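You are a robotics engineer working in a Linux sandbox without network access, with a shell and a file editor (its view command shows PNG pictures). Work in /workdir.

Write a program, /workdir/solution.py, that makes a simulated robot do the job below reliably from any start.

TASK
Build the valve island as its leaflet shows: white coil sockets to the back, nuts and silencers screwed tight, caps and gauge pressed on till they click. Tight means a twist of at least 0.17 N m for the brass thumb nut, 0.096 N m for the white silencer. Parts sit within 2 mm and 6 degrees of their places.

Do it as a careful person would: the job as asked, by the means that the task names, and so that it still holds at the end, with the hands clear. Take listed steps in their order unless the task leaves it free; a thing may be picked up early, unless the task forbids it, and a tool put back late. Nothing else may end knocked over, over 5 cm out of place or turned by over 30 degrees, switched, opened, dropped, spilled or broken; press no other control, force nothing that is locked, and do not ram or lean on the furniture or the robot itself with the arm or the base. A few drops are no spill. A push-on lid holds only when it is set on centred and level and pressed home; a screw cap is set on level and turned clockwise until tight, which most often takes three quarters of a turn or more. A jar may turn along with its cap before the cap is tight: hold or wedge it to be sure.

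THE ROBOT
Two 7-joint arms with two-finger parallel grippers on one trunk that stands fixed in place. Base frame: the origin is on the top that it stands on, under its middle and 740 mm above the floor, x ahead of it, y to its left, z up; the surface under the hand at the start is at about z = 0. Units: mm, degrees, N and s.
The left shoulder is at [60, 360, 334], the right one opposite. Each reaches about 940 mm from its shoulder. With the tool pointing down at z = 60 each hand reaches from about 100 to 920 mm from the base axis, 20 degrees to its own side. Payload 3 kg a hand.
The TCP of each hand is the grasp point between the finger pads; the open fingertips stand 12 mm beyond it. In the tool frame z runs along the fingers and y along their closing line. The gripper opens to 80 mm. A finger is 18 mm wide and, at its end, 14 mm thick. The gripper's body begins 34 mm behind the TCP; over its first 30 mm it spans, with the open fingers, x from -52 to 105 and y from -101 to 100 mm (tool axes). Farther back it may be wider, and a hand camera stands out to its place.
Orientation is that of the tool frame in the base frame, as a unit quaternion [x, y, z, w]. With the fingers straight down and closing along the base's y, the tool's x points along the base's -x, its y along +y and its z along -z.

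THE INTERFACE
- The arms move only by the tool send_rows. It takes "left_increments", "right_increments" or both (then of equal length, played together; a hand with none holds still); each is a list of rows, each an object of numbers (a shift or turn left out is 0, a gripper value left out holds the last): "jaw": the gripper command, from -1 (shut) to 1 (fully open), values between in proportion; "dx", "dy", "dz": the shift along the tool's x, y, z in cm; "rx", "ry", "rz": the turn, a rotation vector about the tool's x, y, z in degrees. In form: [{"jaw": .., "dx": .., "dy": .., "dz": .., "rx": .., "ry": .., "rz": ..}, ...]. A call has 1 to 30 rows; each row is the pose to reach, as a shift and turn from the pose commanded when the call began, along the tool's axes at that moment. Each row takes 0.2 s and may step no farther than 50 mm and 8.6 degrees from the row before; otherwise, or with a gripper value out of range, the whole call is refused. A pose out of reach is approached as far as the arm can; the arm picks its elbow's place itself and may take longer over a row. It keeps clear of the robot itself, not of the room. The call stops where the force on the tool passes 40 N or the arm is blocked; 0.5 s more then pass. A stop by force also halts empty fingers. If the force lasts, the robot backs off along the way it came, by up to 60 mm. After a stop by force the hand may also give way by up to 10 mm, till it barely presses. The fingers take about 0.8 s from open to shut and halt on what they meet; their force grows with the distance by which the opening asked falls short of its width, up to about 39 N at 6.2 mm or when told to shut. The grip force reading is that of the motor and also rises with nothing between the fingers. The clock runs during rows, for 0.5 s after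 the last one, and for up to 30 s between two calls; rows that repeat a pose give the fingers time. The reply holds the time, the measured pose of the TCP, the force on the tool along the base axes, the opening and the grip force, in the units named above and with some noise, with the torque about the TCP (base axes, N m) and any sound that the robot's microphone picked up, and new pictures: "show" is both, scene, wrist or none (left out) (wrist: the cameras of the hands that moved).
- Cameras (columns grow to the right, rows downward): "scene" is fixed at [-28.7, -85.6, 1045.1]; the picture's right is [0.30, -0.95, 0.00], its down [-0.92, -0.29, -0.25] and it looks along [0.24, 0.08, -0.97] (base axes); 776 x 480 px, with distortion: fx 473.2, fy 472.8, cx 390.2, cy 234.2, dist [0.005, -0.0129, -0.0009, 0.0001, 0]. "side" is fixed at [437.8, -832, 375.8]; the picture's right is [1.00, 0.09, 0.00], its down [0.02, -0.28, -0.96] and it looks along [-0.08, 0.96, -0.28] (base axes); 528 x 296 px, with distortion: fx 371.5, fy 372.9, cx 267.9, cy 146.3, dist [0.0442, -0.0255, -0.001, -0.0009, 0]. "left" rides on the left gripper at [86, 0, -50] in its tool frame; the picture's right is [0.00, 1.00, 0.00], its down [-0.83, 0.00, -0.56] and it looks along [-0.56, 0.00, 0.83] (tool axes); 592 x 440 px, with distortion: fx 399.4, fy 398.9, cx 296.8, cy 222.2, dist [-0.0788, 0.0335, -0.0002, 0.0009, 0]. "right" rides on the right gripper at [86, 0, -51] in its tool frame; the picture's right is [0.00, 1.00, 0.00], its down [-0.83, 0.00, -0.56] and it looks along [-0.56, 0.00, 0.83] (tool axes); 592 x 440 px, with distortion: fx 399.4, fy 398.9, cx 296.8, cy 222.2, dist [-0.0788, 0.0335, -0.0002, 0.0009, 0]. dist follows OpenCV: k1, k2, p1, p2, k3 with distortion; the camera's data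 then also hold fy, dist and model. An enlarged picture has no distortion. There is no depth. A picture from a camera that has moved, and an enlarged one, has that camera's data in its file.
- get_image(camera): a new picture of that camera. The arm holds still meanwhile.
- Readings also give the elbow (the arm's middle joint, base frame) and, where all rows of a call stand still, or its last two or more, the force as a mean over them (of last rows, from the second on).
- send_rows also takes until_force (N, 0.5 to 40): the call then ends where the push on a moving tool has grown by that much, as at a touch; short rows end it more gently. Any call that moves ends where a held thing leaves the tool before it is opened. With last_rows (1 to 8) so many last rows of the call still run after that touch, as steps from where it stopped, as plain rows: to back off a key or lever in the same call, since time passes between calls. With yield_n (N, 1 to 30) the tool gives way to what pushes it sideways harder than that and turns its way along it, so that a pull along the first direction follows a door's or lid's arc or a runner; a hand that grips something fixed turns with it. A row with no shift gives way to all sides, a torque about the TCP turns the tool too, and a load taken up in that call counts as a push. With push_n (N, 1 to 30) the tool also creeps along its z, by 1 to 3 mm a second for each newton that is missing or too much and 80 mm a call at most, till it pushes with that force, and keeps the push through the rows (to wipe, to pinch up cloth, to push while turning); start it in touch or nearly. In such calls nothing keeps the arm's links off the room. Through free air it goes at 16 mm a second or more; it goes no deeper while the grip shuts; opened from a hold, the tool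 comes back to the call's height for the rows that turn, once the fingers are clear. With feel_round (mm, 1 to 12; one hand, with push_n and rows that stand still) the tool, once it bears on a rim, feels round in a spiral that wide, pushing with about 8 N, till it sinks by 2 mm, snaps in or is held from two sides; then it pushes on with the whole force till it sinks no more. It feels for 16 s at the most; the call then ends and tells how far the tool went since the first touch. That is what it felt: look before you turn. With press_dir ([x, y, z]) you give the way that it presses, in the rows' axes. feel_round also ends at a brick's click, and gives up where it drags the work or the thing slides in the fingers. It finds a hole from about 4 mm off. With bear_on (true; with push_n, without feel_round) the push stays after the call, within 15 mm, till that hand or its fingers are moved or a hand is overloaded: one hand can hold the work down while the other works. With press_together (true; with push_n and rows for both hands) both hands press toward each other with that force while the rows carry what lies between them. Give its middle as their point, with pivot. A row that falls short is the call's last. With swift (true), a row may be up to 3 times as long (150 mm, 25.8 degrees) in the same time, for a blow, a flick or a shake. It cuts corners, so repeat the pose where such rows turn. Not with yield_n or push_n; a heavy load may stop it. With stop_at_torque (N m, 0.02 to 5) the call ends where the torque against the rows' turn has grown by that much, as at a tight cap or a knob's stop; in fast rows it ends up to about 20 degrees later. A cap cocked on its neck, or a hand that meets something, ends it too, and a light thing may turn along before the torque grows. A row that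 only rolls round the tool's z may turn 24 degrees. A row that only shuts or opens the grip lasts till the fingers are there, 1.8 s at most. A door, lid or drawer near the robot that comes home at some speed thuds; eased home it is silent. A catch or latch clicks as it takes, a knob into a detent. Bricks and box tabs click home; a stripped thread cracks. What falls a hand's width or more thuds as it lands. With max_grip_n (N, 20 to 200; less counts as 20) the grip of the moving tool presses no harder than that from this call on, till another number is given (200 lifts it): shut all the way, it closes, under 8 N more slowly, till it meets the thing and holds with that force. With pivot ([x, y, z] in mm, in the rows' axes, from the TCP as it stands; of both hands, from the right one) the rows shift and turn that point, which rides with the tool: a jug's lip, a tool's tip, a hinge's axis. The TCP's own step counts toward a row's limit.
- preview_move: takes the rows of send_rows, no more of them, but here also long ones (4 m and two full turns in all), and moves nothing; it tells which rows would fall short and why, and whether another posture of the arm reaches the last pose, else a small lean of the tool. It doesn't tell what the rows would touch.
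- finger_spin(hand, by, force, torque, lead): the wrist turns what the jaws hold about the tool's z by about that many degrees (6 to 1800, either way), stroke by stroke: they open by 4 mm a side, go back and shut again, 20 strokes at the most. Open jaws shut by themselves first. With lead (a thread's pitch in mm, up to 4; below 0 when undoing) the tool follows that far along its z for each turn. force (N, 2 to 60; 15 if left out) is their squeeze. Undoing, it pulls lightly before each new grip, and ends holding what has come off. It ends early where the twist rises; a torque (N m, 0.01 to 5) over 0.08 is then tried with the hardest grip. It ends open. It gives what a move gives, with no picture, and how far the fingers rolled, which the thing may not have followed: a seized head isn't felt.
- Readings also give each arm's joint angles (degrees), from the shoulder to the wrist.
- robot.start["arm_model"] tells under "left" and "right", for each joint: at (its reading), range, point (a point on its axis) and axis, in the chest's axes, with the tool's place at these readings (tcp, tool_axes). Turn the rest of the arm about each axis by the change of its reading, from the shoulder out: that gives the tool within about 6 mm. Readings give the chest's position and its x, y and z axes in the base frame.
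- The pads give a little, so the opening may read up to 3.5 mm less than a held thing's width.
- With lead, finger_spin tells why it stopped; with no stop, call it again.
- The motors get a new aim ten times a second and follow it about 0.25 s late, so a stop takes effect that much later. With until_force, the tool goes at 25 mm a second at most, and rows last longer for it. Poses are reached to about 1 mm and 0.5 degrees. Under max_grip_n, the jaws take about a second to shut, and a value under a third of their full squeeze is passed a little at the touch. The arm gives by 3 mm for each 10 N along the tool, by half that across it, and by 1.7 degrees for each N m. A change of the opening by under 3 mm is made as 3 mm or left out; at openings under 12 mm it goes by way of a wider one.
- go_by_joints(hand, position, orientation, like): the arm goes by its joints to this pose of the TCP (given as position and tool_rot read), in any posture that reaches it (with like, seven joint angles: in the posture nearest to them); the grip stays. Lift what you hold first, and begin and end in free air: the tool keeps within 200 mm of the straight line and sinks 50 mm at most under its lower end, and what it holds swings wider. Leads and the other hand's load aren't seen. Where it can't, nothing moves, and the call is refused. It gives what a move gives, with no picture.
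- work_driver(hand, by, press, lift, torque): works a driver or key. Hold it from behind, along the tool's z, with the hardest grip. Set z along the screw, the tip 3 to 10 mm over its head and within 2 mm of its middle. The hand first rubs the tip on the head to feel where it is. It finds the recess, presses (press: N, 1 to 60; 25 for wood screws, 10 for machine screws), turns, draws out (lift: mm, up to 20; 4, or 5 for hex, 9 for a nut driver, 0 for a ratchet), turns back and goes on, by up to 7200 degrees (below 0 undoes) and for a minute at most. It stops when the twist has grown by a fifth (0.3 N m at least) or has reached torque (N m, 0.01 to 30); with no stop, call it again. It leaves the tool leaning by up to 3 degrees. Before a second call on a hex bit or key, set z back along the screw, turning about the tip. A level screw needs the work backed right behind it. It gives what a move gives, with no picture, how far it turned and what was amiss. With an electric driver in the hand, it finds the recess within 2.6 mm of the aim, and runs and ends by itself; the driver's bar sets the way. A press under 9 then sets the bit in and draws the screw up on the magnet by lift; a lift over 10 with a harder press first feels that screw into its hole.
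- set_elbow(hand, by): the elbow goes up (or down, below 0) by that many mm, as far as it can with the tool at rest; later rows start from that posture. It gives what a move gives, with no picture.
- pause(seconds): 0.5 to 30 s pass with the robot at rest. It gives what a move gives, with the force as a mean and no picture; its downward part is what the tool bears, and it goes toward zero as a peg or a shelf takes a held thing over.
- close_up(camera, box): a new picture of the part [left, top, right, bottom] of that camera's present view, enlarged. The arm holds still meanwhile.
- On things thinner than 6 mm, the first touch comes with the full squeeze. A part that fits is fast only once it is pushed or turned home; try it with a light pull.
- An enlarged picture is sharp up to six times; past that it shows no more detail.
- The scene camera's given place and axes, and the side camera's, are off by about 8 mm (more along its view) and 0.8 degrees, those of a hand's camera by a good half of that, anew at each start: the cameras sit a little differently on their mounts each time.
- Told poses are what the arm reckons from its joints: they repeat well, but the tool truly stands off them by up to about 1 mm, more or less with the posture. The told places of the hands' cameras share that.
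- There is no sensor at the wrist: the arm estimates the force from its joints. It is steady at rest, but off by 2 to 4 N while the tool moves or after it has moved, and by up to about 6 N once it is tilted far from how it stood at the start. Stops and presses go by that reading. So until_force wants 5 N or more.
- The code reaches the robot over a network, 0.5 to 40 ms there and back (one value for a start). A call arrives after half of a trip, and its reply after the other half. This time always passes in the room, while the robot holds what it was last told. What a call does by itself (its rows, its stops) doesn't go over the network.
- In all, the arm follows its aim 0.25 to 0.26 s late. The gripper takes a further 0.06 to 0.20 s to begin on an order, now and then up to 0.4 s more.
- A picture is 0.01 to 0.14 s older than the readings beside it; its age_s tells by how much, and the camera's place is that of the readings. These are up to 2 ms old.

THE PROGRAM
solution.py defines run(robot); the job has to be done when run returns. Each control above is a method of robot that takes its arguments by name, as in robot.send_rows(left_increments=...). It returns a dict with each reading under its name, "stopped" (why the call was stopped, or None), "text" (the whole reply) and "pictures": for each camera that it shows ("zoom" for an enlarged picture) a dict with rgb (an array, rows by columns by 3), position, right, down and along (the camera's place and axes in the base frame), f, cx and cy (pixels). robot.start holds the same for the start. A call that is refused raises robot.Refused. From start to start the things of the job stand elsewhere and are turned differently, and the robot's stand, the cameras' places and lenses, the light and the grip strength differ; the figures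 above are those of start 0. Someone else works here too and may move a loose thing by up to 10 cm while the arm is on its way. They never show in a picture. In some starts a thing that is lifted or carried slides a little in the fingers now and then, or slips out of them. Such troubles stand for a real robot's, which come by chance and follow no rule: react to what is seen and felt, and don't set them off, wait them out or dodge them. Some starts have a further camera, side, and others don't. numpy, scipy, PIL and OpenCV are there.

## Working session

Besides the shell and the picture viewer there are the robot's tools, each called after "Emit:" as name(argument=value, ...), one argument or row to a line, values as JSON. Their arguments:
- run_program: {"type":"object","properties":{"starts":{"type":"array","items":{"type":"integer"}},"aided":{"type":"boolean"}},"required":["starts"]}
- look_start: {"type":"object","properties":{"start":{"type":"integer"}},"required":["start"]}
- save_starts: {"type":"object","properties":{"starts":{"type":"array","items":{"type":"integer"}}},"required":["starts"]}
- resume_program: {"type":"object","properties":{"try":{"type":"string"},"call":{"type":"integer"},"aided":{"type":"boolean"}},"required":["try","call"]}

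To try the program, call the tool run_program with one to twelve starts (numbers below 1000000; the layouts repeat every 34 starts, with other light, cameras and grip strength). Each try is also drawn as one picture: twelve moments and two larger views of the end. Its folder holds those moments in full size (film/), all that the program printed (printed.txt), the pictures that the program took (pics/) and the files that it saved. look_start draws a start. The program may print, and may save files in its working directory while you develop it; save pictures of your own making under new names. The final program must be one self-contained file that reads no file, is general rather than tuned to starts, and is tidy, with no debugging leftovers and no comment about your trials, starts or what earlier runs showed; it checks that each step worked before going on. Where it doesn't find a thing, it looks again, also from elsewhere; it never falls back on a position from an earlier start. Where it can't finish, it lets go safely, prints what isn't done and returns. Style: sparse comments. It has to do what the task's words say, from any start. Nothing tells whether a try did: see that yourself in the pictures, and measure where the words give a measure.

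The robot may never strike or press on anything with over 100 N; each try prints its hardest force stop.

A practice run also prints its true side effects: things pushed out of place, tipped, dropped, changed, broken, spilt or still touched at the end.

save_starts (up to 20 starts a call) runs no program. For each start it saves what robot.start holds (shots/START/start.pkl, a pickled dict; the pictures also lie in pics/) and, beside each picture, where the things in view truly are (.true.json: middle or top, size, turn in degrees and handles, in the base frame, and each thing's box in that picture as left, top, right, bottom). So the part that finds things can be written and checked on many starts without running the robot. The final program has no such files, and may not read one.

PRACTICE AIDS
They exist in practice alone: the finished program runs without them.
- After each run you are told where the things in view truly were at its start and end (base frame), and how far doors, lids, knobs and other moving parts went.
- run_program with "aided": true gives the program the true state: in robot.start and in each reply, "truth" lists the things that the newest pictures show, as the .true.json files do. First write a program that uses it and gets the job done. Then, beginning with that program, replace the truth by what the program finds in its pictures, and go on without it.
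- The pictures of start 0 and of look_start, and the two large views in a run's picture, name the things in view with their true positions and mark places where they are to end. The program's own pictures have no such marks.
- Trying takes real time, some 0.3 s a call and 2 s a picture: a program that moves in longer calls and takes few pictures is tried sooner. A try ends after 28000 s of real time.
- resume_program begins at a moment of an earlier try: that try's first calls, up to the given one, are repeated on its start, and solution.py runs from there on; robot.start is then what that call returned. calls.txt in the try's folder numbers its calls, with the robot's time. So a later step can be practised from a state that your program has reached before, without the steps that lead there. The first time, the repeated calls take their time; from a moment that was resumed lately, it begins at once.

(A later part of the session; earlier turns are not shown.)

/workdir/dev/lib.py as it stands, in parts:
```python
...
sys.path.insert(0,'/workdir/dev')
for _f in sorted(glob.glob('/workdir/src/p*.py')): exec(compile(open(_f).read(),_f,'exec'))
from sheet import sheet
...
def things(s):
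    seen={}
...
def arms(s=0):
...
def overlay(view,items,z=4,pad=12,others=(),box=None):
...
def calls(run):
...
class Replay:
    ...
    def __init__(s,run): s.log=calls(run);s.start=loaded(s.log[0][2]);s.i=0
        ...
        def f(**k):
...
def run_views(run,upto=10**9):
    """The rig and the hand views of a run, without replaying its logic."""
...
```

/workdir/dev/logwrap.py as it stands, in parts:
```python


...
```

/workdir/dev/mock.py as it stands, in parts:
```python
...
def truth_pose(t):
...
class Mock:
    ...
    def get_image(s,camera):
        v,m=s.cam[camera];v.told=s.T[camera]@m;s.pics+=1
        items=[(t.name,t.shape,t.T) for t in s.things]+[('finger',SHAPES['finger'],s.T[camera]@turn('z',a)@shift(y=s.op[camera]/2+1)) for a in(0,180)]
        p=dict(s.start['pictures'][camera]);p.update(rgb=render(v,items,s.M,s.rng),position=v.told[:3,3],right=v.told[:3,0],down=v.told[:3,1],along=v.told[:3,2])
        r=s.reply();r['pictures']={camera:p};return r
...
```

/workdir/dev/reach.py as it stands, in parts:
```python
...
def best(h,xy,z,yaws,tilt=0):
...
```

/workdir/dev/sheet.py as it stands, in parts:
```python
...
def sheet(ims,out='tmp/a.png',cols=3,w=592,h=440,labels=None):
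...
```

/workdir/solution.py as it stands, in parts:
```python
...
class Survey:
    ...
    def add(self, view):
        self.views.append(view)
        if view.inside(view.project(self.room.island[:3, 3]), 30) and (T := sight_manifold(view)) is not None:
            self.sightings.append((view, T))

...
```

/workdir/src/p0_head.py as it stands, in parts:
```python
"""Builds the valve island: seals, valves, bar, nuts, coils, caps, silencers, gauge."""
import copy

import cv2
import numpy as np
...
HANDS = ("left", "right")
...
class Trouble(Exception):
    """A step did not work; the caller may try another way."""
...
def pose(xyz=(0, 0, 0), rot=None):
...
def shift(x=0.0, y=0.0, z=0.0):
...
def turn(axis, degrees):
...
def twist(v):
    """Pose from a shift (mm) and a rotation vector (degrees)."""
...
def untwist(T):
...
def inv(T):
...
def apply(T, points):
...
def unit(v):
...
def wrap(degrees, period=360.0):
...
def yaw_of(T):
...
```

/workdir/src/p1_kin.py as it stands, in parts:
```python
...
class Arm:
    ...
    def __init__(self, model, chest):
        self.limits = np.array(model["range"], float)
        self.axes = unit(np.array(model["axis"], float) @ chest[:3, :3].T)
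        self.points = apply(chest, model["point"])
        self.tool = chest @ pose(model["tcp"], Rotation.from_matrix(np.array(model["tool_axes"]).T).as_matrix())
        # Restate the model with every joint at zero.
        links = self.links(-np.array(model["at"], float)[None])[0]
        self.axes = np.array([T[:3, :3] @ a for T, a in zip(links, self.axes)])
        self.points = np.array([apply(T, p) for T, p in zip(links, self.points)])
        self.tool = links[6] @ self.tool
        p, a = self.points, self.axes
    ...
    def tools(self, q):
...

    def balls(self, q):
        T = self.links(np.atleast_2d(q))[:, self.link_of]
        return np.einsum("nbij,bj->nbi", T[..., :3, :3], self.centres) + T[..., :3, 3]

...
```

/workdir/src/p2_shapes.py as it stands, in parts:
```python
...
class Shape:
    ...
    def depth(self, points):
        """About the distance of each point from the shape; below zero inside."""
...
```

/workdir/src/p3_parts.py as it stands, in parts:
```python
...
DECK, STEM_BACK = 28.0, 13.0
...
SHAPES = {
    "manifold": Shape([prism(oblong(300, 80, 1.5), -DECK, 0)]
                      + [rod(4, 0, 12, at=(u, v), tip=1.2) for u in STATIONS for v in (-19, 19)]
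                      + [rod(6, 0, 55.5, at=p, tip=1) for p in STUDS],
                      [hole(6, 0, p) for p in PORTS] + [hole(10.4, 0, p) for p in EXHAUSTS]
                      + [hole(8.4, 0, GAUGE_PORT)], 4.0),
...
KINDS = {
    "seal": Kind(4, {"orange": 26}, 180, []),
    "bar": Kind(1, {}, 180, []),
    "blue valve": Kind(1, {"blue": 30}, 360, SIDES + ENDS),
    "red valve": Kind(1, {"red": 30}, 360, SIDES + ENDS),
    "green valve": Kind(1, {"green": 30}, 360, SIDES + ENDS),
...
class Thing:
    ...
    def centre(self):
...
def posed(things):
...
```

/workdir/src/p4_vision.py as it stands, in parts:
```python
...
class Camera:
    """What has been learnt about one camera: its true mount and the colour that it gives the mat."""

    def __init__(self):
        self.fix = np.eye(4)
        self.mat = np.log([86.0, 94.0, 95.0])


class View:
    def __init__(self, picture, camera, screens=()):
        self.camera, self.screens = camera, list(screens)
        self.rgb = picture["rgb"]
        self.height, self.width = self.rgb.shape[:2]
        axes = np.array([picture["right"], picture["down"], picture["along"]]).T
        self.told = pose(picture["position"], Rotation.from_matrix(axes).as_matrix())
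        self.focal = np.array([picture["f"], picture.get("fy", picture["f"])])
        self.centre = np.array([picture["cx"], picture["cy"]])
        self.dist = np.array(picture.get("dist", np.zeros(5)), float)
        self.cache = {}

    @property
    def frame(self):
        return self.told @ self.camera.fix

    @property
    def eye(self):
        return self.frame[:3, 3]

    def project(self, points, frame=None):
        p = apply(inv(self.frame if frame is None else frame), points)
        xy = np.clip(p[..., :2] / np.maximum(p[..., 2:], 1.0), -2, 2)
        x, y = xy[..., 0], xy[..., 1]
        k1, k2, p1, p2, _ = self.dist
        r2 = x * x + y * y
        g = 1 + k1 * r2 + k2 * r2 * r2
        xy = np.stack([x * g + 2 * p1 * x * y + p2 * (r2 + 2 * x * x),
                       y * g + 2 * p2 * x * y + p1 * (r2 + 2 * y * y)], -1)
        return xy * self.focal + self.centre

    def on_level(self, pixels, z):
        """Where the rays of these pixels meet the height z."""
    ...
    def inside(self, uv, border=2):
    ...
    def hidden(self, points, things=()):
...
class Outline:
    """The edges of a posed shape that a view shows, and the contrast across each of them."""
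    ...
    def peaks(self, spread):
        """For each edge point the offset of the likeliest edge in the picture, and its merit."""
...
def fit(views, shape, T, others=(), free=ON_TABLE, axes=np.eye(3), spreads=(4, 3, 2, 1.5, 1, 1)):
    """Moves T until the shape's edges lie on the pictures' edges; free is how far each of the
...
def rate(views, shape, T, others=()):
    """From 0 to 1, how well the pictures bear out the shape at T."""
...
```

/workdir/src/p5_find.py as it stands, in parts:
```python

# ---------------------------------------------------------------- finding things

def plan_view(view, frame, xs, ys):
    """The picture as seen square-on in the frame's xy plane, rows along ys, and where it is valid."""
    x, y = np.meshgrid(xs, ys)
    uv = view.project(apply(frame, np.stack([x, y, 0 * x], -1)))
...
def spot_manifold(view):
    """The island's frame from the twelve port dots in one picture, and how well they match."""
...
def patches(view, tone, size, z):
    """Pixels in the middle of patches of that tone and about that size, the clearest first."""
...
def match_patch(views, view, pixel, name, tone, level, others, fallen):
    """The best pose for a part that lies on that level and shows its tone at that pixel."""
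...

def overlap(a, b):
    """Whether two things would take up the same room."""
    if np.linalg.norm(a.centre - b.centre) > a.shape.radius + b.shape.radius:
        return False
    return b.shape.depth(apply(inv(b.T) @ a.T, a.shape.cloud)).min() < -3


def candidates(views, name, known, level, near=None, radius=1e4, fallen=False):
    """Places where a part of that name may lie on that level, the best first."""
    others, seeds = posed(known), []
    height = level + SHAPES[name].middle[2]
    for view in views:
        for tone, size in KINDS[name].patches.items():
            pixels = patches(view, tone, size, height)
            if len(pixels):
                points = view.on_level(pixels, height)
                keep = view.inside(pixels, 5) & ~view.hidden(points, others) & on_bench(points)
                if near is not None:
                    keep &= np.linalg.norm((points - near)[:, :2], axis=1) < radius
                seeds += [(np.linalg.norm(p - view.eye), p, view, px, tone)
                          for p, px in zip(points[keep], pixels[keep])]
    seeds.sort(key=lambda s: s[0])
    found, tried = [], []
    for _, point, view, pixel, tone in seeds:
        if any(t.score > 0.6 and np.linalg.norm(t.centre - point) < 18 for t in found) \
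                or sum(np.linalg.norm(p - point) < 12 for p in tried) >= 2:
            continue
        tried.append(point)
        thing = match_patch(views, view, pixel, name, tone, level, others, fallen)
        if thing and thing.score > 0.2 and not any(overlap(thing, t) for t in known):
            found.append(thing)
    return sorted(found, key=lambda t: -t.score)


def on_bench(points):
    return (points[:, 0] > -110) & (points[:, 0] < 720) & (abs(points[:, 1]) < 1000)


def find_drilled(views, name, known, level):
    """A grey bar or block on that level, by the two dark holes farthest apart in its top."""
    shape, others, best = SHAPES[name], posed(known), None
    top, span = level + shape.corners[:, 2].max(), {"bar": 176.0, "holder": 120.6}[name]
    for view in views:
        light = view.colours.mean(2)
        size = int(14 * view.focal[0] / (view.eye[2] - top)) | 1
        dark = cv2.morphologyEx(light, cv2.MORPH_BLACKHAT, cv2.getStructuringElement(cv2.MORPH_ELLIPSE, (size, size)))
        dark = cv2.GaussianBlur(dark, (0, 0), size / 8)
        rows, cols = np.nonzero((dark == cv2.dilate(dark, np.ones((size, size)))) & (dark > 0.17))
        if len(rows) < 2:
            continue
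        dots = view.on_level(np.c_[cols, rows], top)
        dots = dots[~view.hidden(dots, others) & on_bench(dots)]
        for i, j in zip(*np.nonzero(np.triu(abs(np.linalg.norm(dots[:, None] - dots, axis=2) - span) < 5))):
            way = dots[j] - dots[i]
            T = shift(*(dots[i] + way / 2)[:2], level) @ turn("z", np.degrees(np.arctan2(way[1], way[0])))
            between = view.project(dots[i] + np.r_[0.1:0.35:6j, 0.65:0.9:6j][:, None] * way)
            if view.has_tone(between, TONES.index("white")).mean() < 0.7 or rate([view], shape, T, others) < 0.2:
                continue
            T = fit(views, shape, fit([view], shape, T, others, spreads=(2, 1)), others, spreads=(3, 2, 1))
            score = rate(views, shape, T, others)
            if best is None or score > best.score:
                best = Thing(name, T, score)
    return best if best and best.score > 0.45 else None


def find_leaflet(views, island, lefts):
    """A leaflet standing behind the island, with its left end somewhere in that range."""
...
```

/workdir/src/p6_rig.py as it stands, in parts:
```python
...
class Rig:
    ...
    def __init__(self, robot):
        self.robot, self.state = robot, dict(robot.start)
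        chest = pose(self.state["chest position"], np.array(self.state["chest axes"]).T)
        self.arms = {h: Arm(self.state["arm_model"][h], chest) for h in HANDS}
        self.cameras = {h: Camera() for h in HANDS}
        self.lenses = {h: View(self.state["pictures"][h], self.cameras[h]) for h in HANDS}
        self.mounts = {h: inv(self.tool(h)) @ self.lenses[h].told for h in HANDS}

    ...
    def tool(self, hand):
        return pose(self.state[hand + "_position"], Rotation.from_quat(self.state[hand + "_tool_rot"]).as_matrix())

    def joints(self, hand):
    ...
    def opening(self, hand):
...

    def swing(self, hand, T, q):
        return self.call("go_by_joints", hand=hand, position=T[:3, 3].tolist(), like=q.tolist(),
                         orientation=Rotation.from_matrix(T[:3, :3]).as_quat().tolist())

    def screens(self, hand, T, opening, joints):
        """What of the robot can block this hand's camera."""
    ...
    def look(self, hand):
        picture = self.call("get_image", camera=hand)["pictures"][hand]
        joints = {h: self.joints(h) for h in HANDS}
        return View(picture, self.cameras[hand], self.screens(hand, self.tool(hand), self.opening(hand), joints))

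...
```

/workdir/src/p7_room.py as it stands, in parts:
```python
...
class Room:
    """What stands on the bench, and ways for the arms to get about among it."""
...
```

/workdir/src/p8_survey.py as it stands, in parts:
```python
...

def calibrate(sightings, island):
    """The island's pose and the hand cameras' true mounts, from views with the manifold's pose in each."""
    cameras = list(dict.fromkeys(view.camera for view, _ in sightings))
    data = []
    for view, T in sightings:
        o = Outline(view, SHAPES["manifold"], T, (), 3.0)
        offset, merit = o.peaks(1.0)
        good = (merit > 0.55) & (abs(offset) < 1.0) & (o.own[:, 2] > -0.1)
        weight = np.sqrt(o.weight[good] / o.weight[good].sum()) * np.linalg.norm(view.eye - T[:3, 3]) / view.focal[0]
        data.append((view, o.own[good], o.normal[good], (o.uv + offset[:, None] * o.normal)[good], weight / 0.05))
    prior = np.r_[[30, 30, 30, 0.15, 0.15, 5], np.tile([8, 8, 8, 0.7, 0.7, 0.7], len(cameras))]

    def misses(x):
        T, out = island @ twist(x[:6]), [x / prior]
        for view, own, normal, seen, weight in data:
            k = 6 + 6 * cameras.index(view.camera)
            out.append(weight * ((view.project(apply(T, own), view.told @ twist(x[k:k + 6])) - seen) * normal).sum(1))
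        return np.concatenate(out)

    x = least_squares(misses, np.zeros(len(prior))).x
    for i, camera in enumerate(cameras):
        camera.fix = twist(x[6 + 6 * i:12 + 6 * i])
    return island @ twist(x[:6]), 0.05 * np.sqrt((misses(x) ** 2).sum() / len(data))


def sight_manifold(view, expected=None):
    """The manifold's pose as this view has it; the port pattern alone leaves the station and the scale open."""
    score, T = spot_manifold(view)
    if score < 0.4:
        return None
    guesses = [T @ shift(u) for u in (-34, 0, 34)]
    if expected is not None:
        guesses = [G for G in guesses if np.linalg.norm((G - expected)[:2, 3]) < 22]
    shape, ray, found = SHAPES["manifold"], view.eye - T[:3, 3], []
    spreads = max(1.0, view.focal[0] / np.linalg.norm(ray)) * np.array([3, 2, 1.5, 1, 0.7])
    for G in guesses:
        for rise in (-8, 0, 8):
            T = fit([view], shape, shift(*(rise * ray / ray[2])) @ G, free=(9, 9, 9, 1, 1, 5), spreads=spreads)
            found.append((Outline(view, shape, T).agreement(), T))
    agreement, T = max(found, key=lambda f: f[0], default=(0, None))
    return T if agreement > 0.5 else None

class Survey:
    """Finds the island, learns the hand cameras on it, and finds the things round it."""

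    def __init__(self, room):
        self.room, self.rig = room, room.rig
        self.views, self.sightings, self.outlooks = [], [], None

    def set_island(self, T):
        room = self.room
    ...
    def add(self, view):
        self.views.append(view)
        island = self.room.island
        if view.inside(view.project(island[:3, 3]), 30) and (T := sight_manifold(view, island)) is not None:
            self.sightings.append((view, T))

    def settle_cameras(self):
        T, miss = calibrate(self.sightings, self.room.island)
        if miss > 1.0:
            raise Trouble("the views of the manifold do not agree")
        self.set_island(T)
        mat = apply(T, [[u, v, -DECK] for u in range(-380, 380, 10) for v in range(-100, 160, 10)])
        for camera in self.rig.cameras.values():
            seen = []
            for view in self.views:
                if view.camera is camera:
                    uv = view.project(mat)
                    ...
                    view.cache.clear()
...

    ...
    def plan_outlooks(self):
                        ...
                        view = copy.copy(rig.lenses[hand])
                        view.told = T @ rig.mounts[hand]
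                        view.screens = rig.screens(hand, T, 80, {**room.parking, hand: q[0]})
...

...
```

```bash
cd /workdir
python3 - <<'EOF'
def sub(p,a,b,n=1):
    s=open(p).read();assert s.count(a)>=1,(p,a);open(p,'w').write(s.replace(a,b) if n==0 else s.replace(a,b,n))
sub('src/p1_kin.py','''        self.limits = np.array(model["range"], float)
''','''        self.limits, self.errors = np.array(model["range"], float), np.zeros(7)
''')
sub('src/p1_kin.py','''    def balls(self, q):''','''    def bias(self, q):
        """What takes a told pose to the true one, given the errors learnt for the joint readings."""
        told, true = self.tools([q, q + self.errors])
        return true @ inv(told)

    def balls(self, q):''')
sub('src/p4_vision.py','''    def __init__(self):
        self.fix = np.eye(4)''','''    def __init__(self, arm=None):
        self.arm, self.fix = arm, np.eye(4)''')
sub('src/p4_vision.py','''    def __init__(self, picture, camera, screens=()):
        self.camera, self.screens = camera, list(screens)''','''    def __init__(self, picture, camera, joints=None, screens=()):
        self.camera, self.joints, self.screens = camera, joints, list(screens)''')
sub('src/p4_vision.py','''        self.cache = {}

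    @property
    def frame(self):
        return self.told @ self.camera.fix
''','''        self.cache = {}
        self.locate()

    def locate(self):
        self.frame = self.told @ self.camera.fix
        if self.joints is not None:
            self.frame = self.camera.arm.bias(self.joints) @ self.frame
''')
sub('src/p4_vision.py','''    def project(self, points, frame=None):
        p = apply(inv(self.frame if frame is None else frame), points)''','''    def project(self, points):
        p = apply(inv(self.frame), points)''')
sub('src/p6_rig.py','{h: Camera() for h in HANDS}','{h: Camera(self.arms[h]) for h in HANDS}')
sub('src/p6_rig.py','''        return pose(self.state[hand + "_position"], Rotation.from_quat(self.state[hand + "_tool_rot"]).as_matrix())
''','''        told = pose(self.state[hand + "_position"], Rotation.from_quat(self.state[hand + "_tool_rot"]).as_matrix())
        return self.arms[hand].bias(self.joints(hand)) @ told
''')
sub('src/p6_rig.py','''    def swing(self, hand, T, q):
''','''    def swing(self, hand, T, q):
        T = inv(self.arms[hand].bias(q)) @ T
''')
sub('src/p6_rig.py','''        return View(picture, self.cameras[hand], self.screens(hand, self.tool(hand), self.opening(hand), joints))''','''        screens = self.screens(hand, self.tool(hand), self.opening(hand), joints)
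        return View(picture, self.cameras[hand], joints[hand], screens)''')
p='src/p8_survey.py';s=open(p).read()
a=s.index('def calibrate');b=s.index('class Survey')
s=s[:a]+'''def calibrate(sightings, island):
    """The island's pose, the hand cameras' true mounts and the joint errors, from views of the manifold."""
    cameras = list(dict.fromkeys(view.camera for view, _ in sightings))
    data = []
    for view, T in sightings:
        o = Outline(view, SHAPES["manifold"], T, (), 3.0)
        offset, merit = o.peaks(1.0)
        good = (merit > 0.55) & (abs(offset) < 1.0) & (o.own[:, 2] > -0.1)
        weight = np.sqrt(o.weight[good] / o.weight[good].sum()) * np.linalg.norm(view.eye - T[:3, 3]) / view.focal[0]
        data.append((view, o.own[good], o.normal[good], (o.uv + offset[:, None] * o.normal)[good], weight))
    prior = np.r_[[30, 30, 30, 0.1, 0.1, 5], np.tile([8, 8, 8, 0.7, 0.7, 0.7] + [0.12] * 7, len(cameras))]

    def misses(x):
        for camera, own in zip(cameras, x[6:].reshape(-1, 13)):
            camera.fix, camera.arm.errors = twist(own[:6]), own[6:]
        T, out = island @ twist(x[:6]), []
        for view, own, normal, seen, weight in data:
            view.locate()
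            out.append(weight * ((view.project(apply(T, own)) - seen) * normal).sum(1))
        return out

    x = least_squares(lambda x: np.concatenate([0.06 * x / prior, *misses(x)]), np.zeros(len(prior))).x
    return island @ twist(x[:6]), [np.linalg.norm(miss) for miss in misses(x)]


def sight_manifold(view):
    """The manifold's pose as this view has it; the port pattern alone leaves the station and the scale open."""
    score, G = spot_manifold(view)
    if score < 0.4:
        return None
    shape, ray, found = SHAPES["manifold"], view.eye - G[:3, 3], []
    spreads = max(1.0, view.focal[0] / np.linalg.norm(ray)) * np.array([3, 2, 1.5, 1, 0.7])
    for rise, u in [(rise, u) for u in (0, -34, 34) for rise in (0, -8, 8)]:
        T = fit([view], shape, shift(*(rise * ray / ray[2])) @ G @ shift(u), free=(9, 9, 9, 1, 1, 5), spreads=spreads)
        found.append((Outline(view, shape, T).agreement(), T))
        if found[-1][0] > 0.85:
            break
    agreement, T = max(found, key=lambda f: f[0])
    return T if agreement > 0.5 else None


'''+s[b:]
s=s.replace('''        island = self.room.island
        if view.inside(view.project(island[:3, 3]), 30) and (T := sight_manifold(view, island)) is not None:''','''        if view.inside(view.project(self.room.island[:3, 3]), 30) and (T := sight_manifold(view)) is not None:''')
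s=s.replace('''        T, miss = calibrate(self.sightings, self.room.island)
        if miss > 1.0:
            raise Trouble("the views of the manifold do not agree")
        self.set_island(T)
''','''        middle = np.median([T[:3, 3] for _, T in self.sightings], axis=0)
        sightings = [(view, T) for view, T in self.sightings if np.linalg.norm(T[:3, 3] - middle) < 22]
        while True:
            if min(sum(view.camera is c for view, _ in sightings) for c in self.rig.cameras.values()) < 3:
                raise Trouble("the views of the manifold do not agree")
            T, misses = calibrate(sightings, self.room.island)
            if max(misses) < 0.8:
                break
            sightings.pop(np.argmax(misses))
        self.set_island(T)
        for view in self.views:
            view.locate()
''')
s=s.replace("view.told = T @ rig.mounts[hand]","view.frame = T @ rig.mounts[hand]")
open(p,'w').write(s)
sub('dev/mock.py',"v.told=s.T[camera]@m;s.pics+=1","v.told=s.T[camera]@m;v.locate();s.pics+=1")
EOF
cat >> dev/lib.py <<'EOF'
def surveyed(run,upto=10**9):
    """A Survey as it stands after the cameras are settled, from a run's pictures."""
    import os
    rig,vs=run_views(run,upto);room=Room(rig);sv=Survey(room);f=f'/workdir/runs/{run}/sight.pkl'
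    if os.path.exists(f): Ts=pickle.load(open(f,'rb'))
    else: Ts=[sight_manifold(v) for v in vs];pickle.dump(Ts,open(f,'wb'))
    sv.views=vs;sv.sightings=[(v,T) for v,T in zip(vs,Ts) if T is not None]
    T=shift(*np.median([T[:3,3] for v,T in sv.sightings],0))@turn('z',-90)
    room.things=[Thing('manifold',T),Thing('fittings',T)];sv.set_island(T);sv.settle_cameras()
    return sv
EOF
cat > dev/t1.py <<'EOF'
from lib import *
for s in (0,3,4,7,9,12,16,25):
    t=time.time();sv=surveyed(f'006_start{s}');M=sv.room.island
    print(s,untwist(M),len(sv.sightings),round(time.time()-t,1),[np.exp(c.mat).round() for c in sv.rig.cameras.values()])
    print('  ',np.abs([untwist(inv(M)@fit([v],SHAPES['manifold'],M,free=(3,3,.01,.01,.01,1),spreads=(2,1.5,1)))[[0,1,5]] for v,T in sv.sightings]).max(0))
EOF
cd dev && python3 t1.py
```

```text
0 [292.84  30.22  28.42   0.03   0.08 -89.97] 14 5.6 [array([ 94., 106., 111.], dtype=float32), array([ 91.,  97., 100.], dtype=float32)]
   [0.25 0.19 0.21]Traceback (most recent call last):
  File "/workdir/dev/t1.py", line 3, in <module>
    t=time.time();sv=surveyed(f'006_start{s}');M=sv.room.island
                     ~~~~~~~~^^^^^^^^^^^^^^^^^
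  File "/workdir/dev/lib.py", line 77, in surveyed
    room.things=[Thing('manifold',T),Thing('fittings',T)];sv.set_island(T);sv.settle_cameras()
                                                                           ~~~~~~~~~~~~~~~~~^^
  File "/workdir/src/p8_survey.py", line 110, in settle_cameras
    raise Trouble("the views of the manifold do not agree")
lib.Trouble: the views of the manifold do not agree
```

```bash
cd /workdir && cat > dev/t1.py <<'EOF'
from lib import *
rig,vs=run_views('006_start3');Ts=pickle.load(open('/workdir/runs/006_start3/sight.pkl','rb'))
out=[]
for v,T in zip(vs,Ts):
    sc,G=spot_manifold(v)
    print(v.hand[0],round(sc,2),untwist(G)[[0,1,5]],T is not None and (untwist(T),round(Outline(v,SHAPES['manifold'],T).agreement(),2)))
    if v.hand=='right': out.append(overlay(v,[(SHAPES['manifold'],G if T is None else T)],1,box=(0,0,592,440)))
sheet(out,'/workdir/tmp/a.png',3)
EOF
cd dev && python3 t1.py
```

```text
l 0.59 [297.  29. -90.] (array([295.59,  31.64,  22.99,  -0.16,   0.38, -90.24]), 0.91)
l 0.62 [295.  34. -90.] (array([289.91,  30.94,  23.6 ,  -0.34,   0.09, -90.23]), 0.86)
l 0.56 [283.  32. -90.] False
l 0.57 [297.  31. -90.] (array([296.57,  31.29,  23.68,   0.14,   0.3 , -90.19]), 0.93)
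l 0.56 [288.  28. -90.] False
l 0.51 [295.  26. -90.] (array([296.39,  27.58,  23.05,   0.25,  -0.11, -90.26]), 0.84)
l 0.55 [291.  28. -90.] (array([292.21,  24.81,  22.44,  -0.23,  -0.38, -90.28]), 0.87)
l 0.24 [350. 309. -69.] False
l 0.56 [289.  31. -90.] (array([288.85,  29.79,  23.99,   0.2 ,   0.28, -90.2 ]), 0.93)
l 0.23 [335. 320. -69.] False
r 0.57 [288.  32. -90.] False
r 0.6 [293.  27. -90.] (array([289.9 ,  29.95,  24.22,  -0.18,   0.04, -90.2 ]), 0.88)
r 0.58 [283.  29. -90.] False
r 0.59 [284.  28. -90.] False
r 0.59 [284.  33. -90.] False
r 0.53 [295.  33. -90.] (array([296.17,  31.06,  24.26,   0.22,   0.12, -90.15]), 0.87)
```

View /workdir/tmp/a.png

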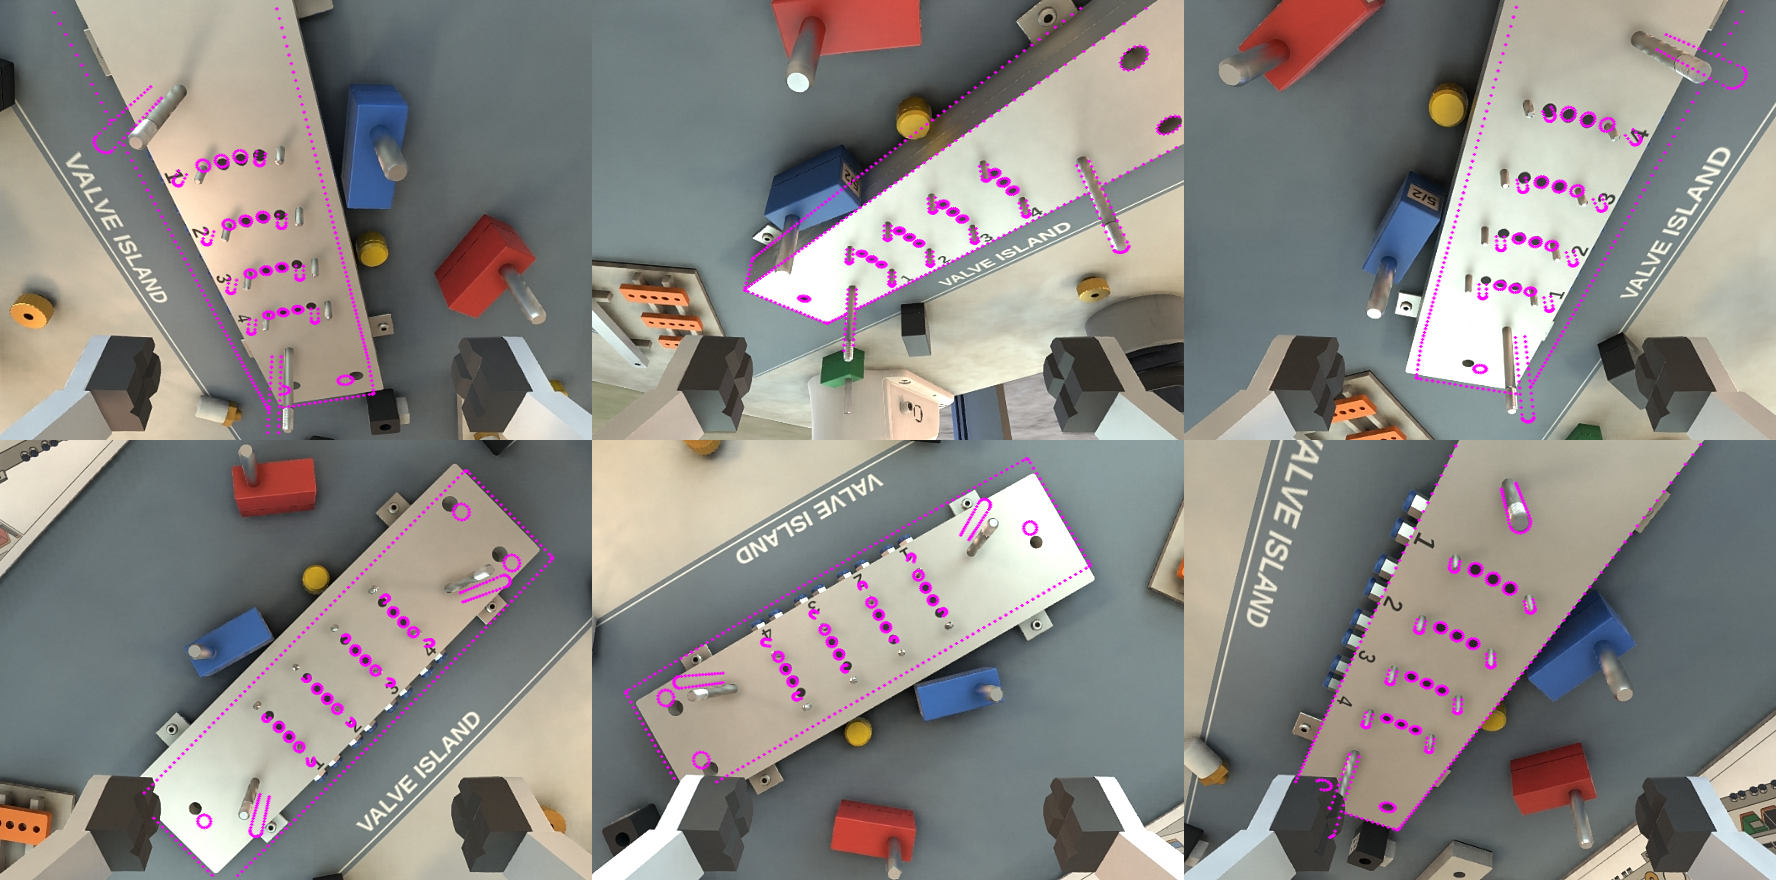

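```bash
cd /workdir && cat > dev/ed.py <<'EOF'
def sub(p,a,b,n=1):
    p=p if '/' in p else [f for f in __import__('glob').glob('/workdir/src/p*.py') if f.split('/')[-1].startswith(p)][0]
    s=open(p).read();assert s.count(a)>=1,(p,a);open(p,'w').write(s.replace(a,b) if n==0 else s.replace(a,b,n))
def between(p,a,b,new):
    p=p if '/' in p else [f for f in __import__('glob').glob('/workdir/src/p*.py') if f.split('/')[-1].startswith(p)][0]
    s=open(p).read();i=s.index(a);j=s.index(b,i+1) if b else len(s);open(p,'w').write(s[:i]+new+s[j:])
EOF
cd dev && python3 - <<'EOF'
from ed import *
sub('p8','''    for rise, u in [(rise, u) for u in (0, -34, 34) for rise in (0, -8, 8)]:
        T = fit([view], shape, shift(*(rise * ray / ray[2])) @ G @ shift(u), free=(9, 9, 9, 1, 1, 5), spreads=spreads)''','''    for u, rise, v in itertools.product((0, -34, 34), (0, -8, 8), (0, -9, 9)):
        T = shift(*(rise * ray / ray[2])) @ G @ shift(u, v)
        T = fit([view], shape, T, free=(9, 9, 9, 1, 1, 5), spreads=spreads)''')
sub('p8','leaves the station and the scale open','leaves station, row and scale open')
sub('p0','import copy\n','import copy\nimport itertools\n')
EOF
rm ../runs/*/sight.pkl; cat > t1.py <<'EOF'
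from lib import *
for s in (0,3,4,7,9,12,16,25):
    t=time.time();sv=surveyed(f'006_start{s}');M=sv.room.island
    print(s,untwist(M),len(sv.sightings),round(time.time()-t,1),[np.exp(c.mat).round().tolist() for c in sv.rig.cameras.values()],np.abs([untwist(inv(M)@fit([v],SHAPES['manifold'],M,free=(3,3,.01,.01,.01,1),spreads=(2,1.5,1)))[[0,1,5]] for v,T in sv.sightings]).max(0))
EOF
python3 t1.py
```

```text
0 [293.03  29.99  28.23   0.04   0.07 -89.97] 15 7.9 [[94.0, 106.0, 111.0], [91.0, 97.0, 100.0]] [0.29 0.18 0.19]
3 [293.22  30.74  29.13  -0.03   0.19 -89.87] 14 4.9 [[97.0, 105.0, 107.0], [114.0, 120.0, 121.0]] [0.18 0.21 0.1 ]
4 [293.46 429.28  28.53   0.02   0.02 -90.04] 12 6.8 [[120.0, 127.0, 130.0], [93.0, 105.0, 106.0]] [0.92 1.46 0.48]
7 [293.61 -69.93  27.45   0.05  -0.15 -90.07] 16 5.8 [[95.0, 106.0, 103.0], [92.0, 104.0, 102.0]] [0.45 0.3  0.18]
9 [293.   -69.8   28.13  -0.01   0.02 -89.97] 15 4.6 [[86.0, 93.0, 95.0], [95.0, 103.0, 107.0]] [0.51 0.23 0.08]
12 [242.69  80.58  28.78   0.06   0.04 -89.99] 15 6.2 [[90.0, 93.0, 89.0], [94.0, 96.0, 91.0]] [0.5  0.39 0.33]
16 [292.51 131.25  28.65   0.06   0.17 -89.8 ] 16 7.1 [[95.0, 100.0, 98.0], [97.0, 104.0, 105.0]] [0.62 0.28 0.27]
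25 [292.4  -70.6   28.    -0.03  -0.07 -90.  ] 16 7.7 [[100.0, 107.0, 104.0], [96.0, 104.0, 103.0]] [0.17 0.21 0.08]
```

```bash
cd /workdir/dev && cat > t1.py <<'EOF'
from lib import *
out=[]
for s in (7,12,25,4):
    sv=surveyed(f'006_start{s}');M=sv.room.island
    xs,ys=np.arange(-640,760,1.25),np.arange(440,-380,-1.25);acc=np.zeros((len(ys),len(xs),3));best=np.full(acc.shape[:2],1e9)
    x,y=np.meshgrid(xs,ys);P=apply(M,np.stack([x,y,0*x-DECK+5],-1))
    for v in sv.views:
        if v.eye[2]<330: continue
        im,ok=plan_view(v,M@shift(z=5-DECK),xs,ys);ok&=~v.hidden(P.reshape(-1,3)[::1]).reshape(ok.shape) if 0 else ok
        uv=v.project(P);ok&=~((uv[...,1]>330)&(abs(abs(uv[...,0]-296)-200)<100))
        d=np.where(ok,np.linalg.norm(P[...,:2]-v.eye[:2],axis=2),2e9);m=d<best;acc[m]=im[m];best[m]=d[m]
    im=acc.astype(np.uint8)
    for u in range(-600,701,100):
        for w in range(-300,401,100): cv2.circle(im,(int((u+640)/1.25),int((440-w)/1.25)),2,(255,0,255) if u or w else (0,255,255),-1)
    out.append(im)
sheet(out,'/workdir/tmp/a.png',2,1000,586)
EOF
python3 t1.py
```

```text
(no output)
```

View /workdir/tmp/a.png

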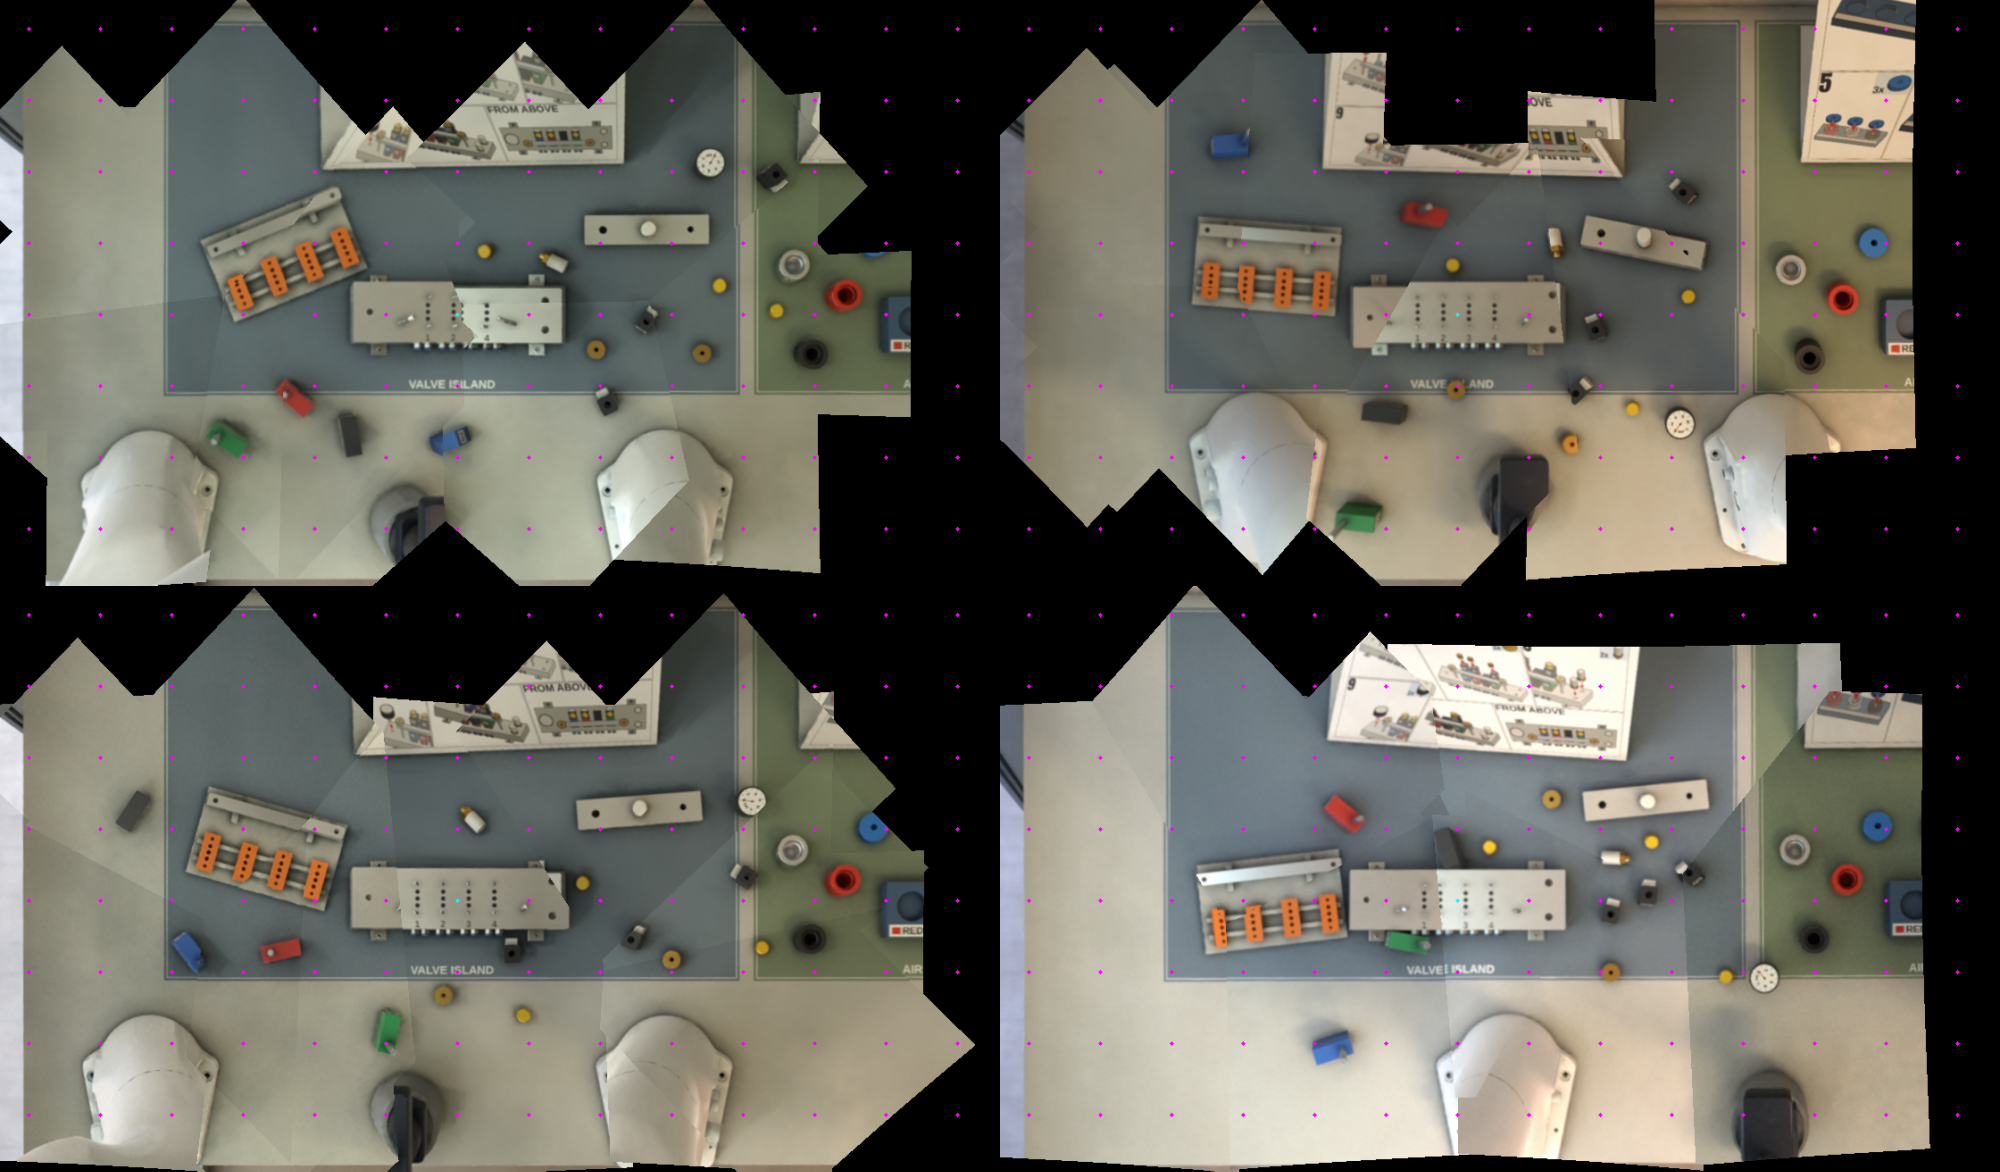

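```bash
cd /workdir/dev && python3 - <<'EOF'
from ed import *
between('p5','def overlap','def find_drilled','''def overlap(a, b):
    """Whether two things would take up the same room."""
    apart = np.linalg.norm(a.centre - b.centre)
    if apart > a.shape.radius + b.shape.radius:
        return False
    return apart < 12 or b.shape.depth(apply(inv(b.T) @ a.T, a.shape.cloud)).min() < -3


def candidates(views, name, known, level, where, fallen=False, enough=9):
    """Places where a part of that name may lie on that level, the best first; where tests a point."""
    others, seeds = posed(known), []
    height = level + SHAPES[name].middle[2]
    for view in views:
        for tone, size in KINDS[name].patches.items():
            pixels = patches(view, tone, size, height)
            if len(pixels):
                points = view.on_level(pixels, height)
                keep = view.inside(pixels, 5) & ~view.hidden(points, others) & where(points)
                slant = 1 - unit(view.eye - points)[:, 2]
                seeds += [(s, p, view, px, tone) for s, p, px in zip(slant[keep], points[keep], pixels[keep])
                          if s < 0.5]
    seeds.sort(key=lambda s: s[0])
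    found, tried = [], []
    for _, point, view, pixel, tone in seeds:
        sure = [t for t in found if t.score > SURE]
        if len(sure) >= enough:
            break
        if any(t.shape.depth(apply(inv(t.T), point)) < 8 for t in sure) \\
                or sum(np.linalg.norm(p - point) < 12 for p in tried) >= 2:
            continue
        tried.append(point)
        thing = match_patch(views, view, pixel, name, tone, level, others, fallen)
        if thing and thing.score > 0.25 and not any(overlap(thing, t) for t in known):
            found.append(thing)
    kept = []
    for thing in sorted(found, key=lambda t: -t.score):
        if not any(overlap(thing, t) for t in kept):
            kept.append(thing)
    return kept


''')
sub('p5','def find_drilled(views, name, known, level):','def find_drilled(views, name, known, level, where):')
sub('p5','& on_bench(dots)]','& where(dots)]')
sub('p5','''# ---------------------------------------------------------------- finding things
''','''# ---------------------------------------------------------------- finding things

SURE, LIKELY = 0.68, 0.5

''')
EOF
cat > t4.py <<'EOF'
from mock import *
out=[]
for s in eval(sys.argv[1]):
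    sv=surveyed(f'006_start{s}');room=sv.room;M=room.island;vs=sv.views;t0=time.time()
    def where(p):
        l=apply(inv(M),p);return (p[:,0]>-110)&(l[:,1]<400)&(l[:,0]>-610)&(l[:,0]<560)
    known=room.things+[find_leaflet(vs,M,(-380,-100)),find_leaflet(vs,M,(420,540))]
    print(s,[(untwist(inv(M)@k.T)[[0,1,5]].round().tolist(),round(k.score,1)) for k in known[2:]],round(time.time()-t0,1))
    truth=[Thing(*truth_pose(t)) for t in things(s)]
    def show(k):
        c=[t for t in truth if t.name==k.name and np.linalg.norm(t.centre-k.centre)<15]
        if not c: return f'({k.centre[0]:.0f},{k.centre[1]:.0f}){k.score:.2f}'
        return f'{k.score:.2f}[{np.linalg.norm((c[0].centre-k.centre)[:2]):.1f}'+(f',{wrap(yaw_of(k.T)-yaw_of(c[0].T),KINDS[k.name].period):.0f}]' if KINDS[k.name].period>1 else ']')
    line=''
    for n,kind in [('holder',None)]+list(KINDS.items()):
        t0=time.time()
        if n in('bar','holder'):
            k=find_drilled(vs,n,known,14 if n=='bar' else 0,where);c=[k] if k else []
        else: c=candidates(vs,n,known,14 if n=='seal' else 0,where)
        line+=f' | {n.split()[0]} '+' '.join(show(k) for k in c[:5])+f' {time.time()-t0:.0f}s'
        known+=[k for k in c if k.score>.55][:kind.count if kind else 1]
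        if n=='holder' and c:
            k=max((Thing('silencer',T,rate(vs,SHAPES['silencer'],T,posed(known))) for x in(-60.3,0,60.3) for T in[c[0].T@shift(x,0,15)]),key=lambda t:t.score);line+=f' sil {k.score:.2f}';known.append(k)
        if n=='seal' and c:
            S=known[-4:];print('   rack',np.round([untwist(inv(S[0].T)@x.T)[[0,1,5]] for x in S[1:]],1).tolist())
    print(line)
EOF
(python3 t4.py "[0,3,4,7]" > ../tmp/o1.txt 2>&1 &  python3 t4.py "[9,12,16,25]" > ../tmp/o2.txt 2>&1; wait); cat ../tmp/o1.txt ../tmp/o2.txt
```

```text
Still running in the background as job /tmp/bash_jobs.1000/5fa53bab85fd (pid 2929).
```

```bash
cd /workdir; cat tmp/o1.txt tmp/o2.txt; ps aux | grep t4.py | head -3; env | grep -i thread
```

```text
agent     3067  0.0  0.0   4320  2696 ?        S    13:10   0:00 grep t4.py
```

```bash
cd /workdir/dev; pkill -f t4.py; sleep 1; cat ../tmp/o1.txt; export OMP_NUM_THREADS=1 OPENBLAS_NUM_THREADS=1; timeout 240 python3 -u -m cProfile -o ../tmp/prof t4.py "[0]"; python3 -c "
import pstats;pstats.Stats('../tmp/prof').sort_stats('cumtime').print_stats(22)" | tail -26 | cut -c1-130
```

```text
0 [([-17.0, 212.0, -4.0], np.float64(51.9)), ([686.0, 210.0, -0.0], np.float64(17.0))] 1.8
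   rack [[-155.9, 0.7, -0.0], [-103.9, 0.4, -0.6], [-51.9, 0.1, 0.2]]
 | holder (413,-235)0.86 33s sil 0.10 | seal 0.83[0.5,-0] 0.80[0.4,-0] 0.79[0.7,-1] 0.78[0.4,-0] 1s | bar 0.88[0.7,-0] 27s | blue 0.66[0.4,0] 5s | red 0.61[0.4,1] (312,-510)0.26 1s | green 0.59[0.5,-1] 1s | silencer (416,-48)0.66 (507,-268)0.64 (62,286)0.58 (62,434)0.54 (386,365)0.36 23s | cap 0.67[1.0] 0.58[0.6] (194,-240)0.51 1s | nut 0.75[0.3] 0.70[0.4] 1s | gauge (324,-304)0.58 (238,-457)0.34 (191,-307)0.27 5s | coil 0.75[0.5,-0] 0.68[0.4,1] 0.68[0.5,-0] (-98,498)0.47 (512,310)0.39 89s | block 0.88[0.5,-0] (622,-185)0.46 (245,-457)0.44 (674,-329)0.39 (308,-132)0.33 31s

   ncalls  tottime  percall  cumtime  percall filename:lineno(function)
    521/1    0.004    0.000  222.799  222.799 {built-in method builtins.exec}
        1    0.001    0.001  222.799  222.799 t4.py:1(<module>)
    83203   15.232    0.000  178.754    0.002 /workdir/src/p4_vision.py:108(__init__)
       10    0.022    0.002  157.751   15.775 /workdir/src/p5_find.py:115(candidates)
      551    0.431    0.001  153.441    0.278 /workdir/src/p5_find.py:73(match_patch)
    96769    3.277    0.000  133.852    0.001 /workdir/src/p4_vision.py:62(hidden)
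     2872    1.564    0.001  126.368    0.044 /workdir/src/p4_vision.py:183(fit)
  1663104   53.037    0.000  105.231    0.000 /workdir/src/p2_shapes.py:96(hides)
        2    0.060    0.030   59.903   29.951 /workdir/src/p5_find.py:148(find_drilled)
     1911    0.271    0.000   58.580    0.031 /workdir/src/p4_vision.py:228(rate)
  8294128   37.840    0.000   37.840    0.000 {method 'reduce' of 'numpy.ufunc' objects}
    21408    0.703    0.000   21.598    0.001 /workdir/src/p4_vision.py:211(tone_fill)
   396069   10.806    0.000   18.444    0.000 /workdir/src/p4_vision.py:41(project)
  1939144    5.776    0.000   18.151    0.000 /workdir/src/p0_head.py:55(unit)
  4184508   12.538    0.000   13.175    0.000 /workdir/src/p0_head.py:51(apply)
  2252603    6.568    0.000   12.984    0.000 /workdir/src/p0_head.py:47(inv)
  3624693    1.219    0.000   11.232    0.000 {method 'sum' of 'numpy.ndarray' objects}
  1107904    0.415    0.000    8.913    0.000 {method 'min' of 'numpy.ndarray' objects}
   285614    0.158    0.000    8.501    0.000 {method 'mean' of 'numpy.ndarray' objects}
```

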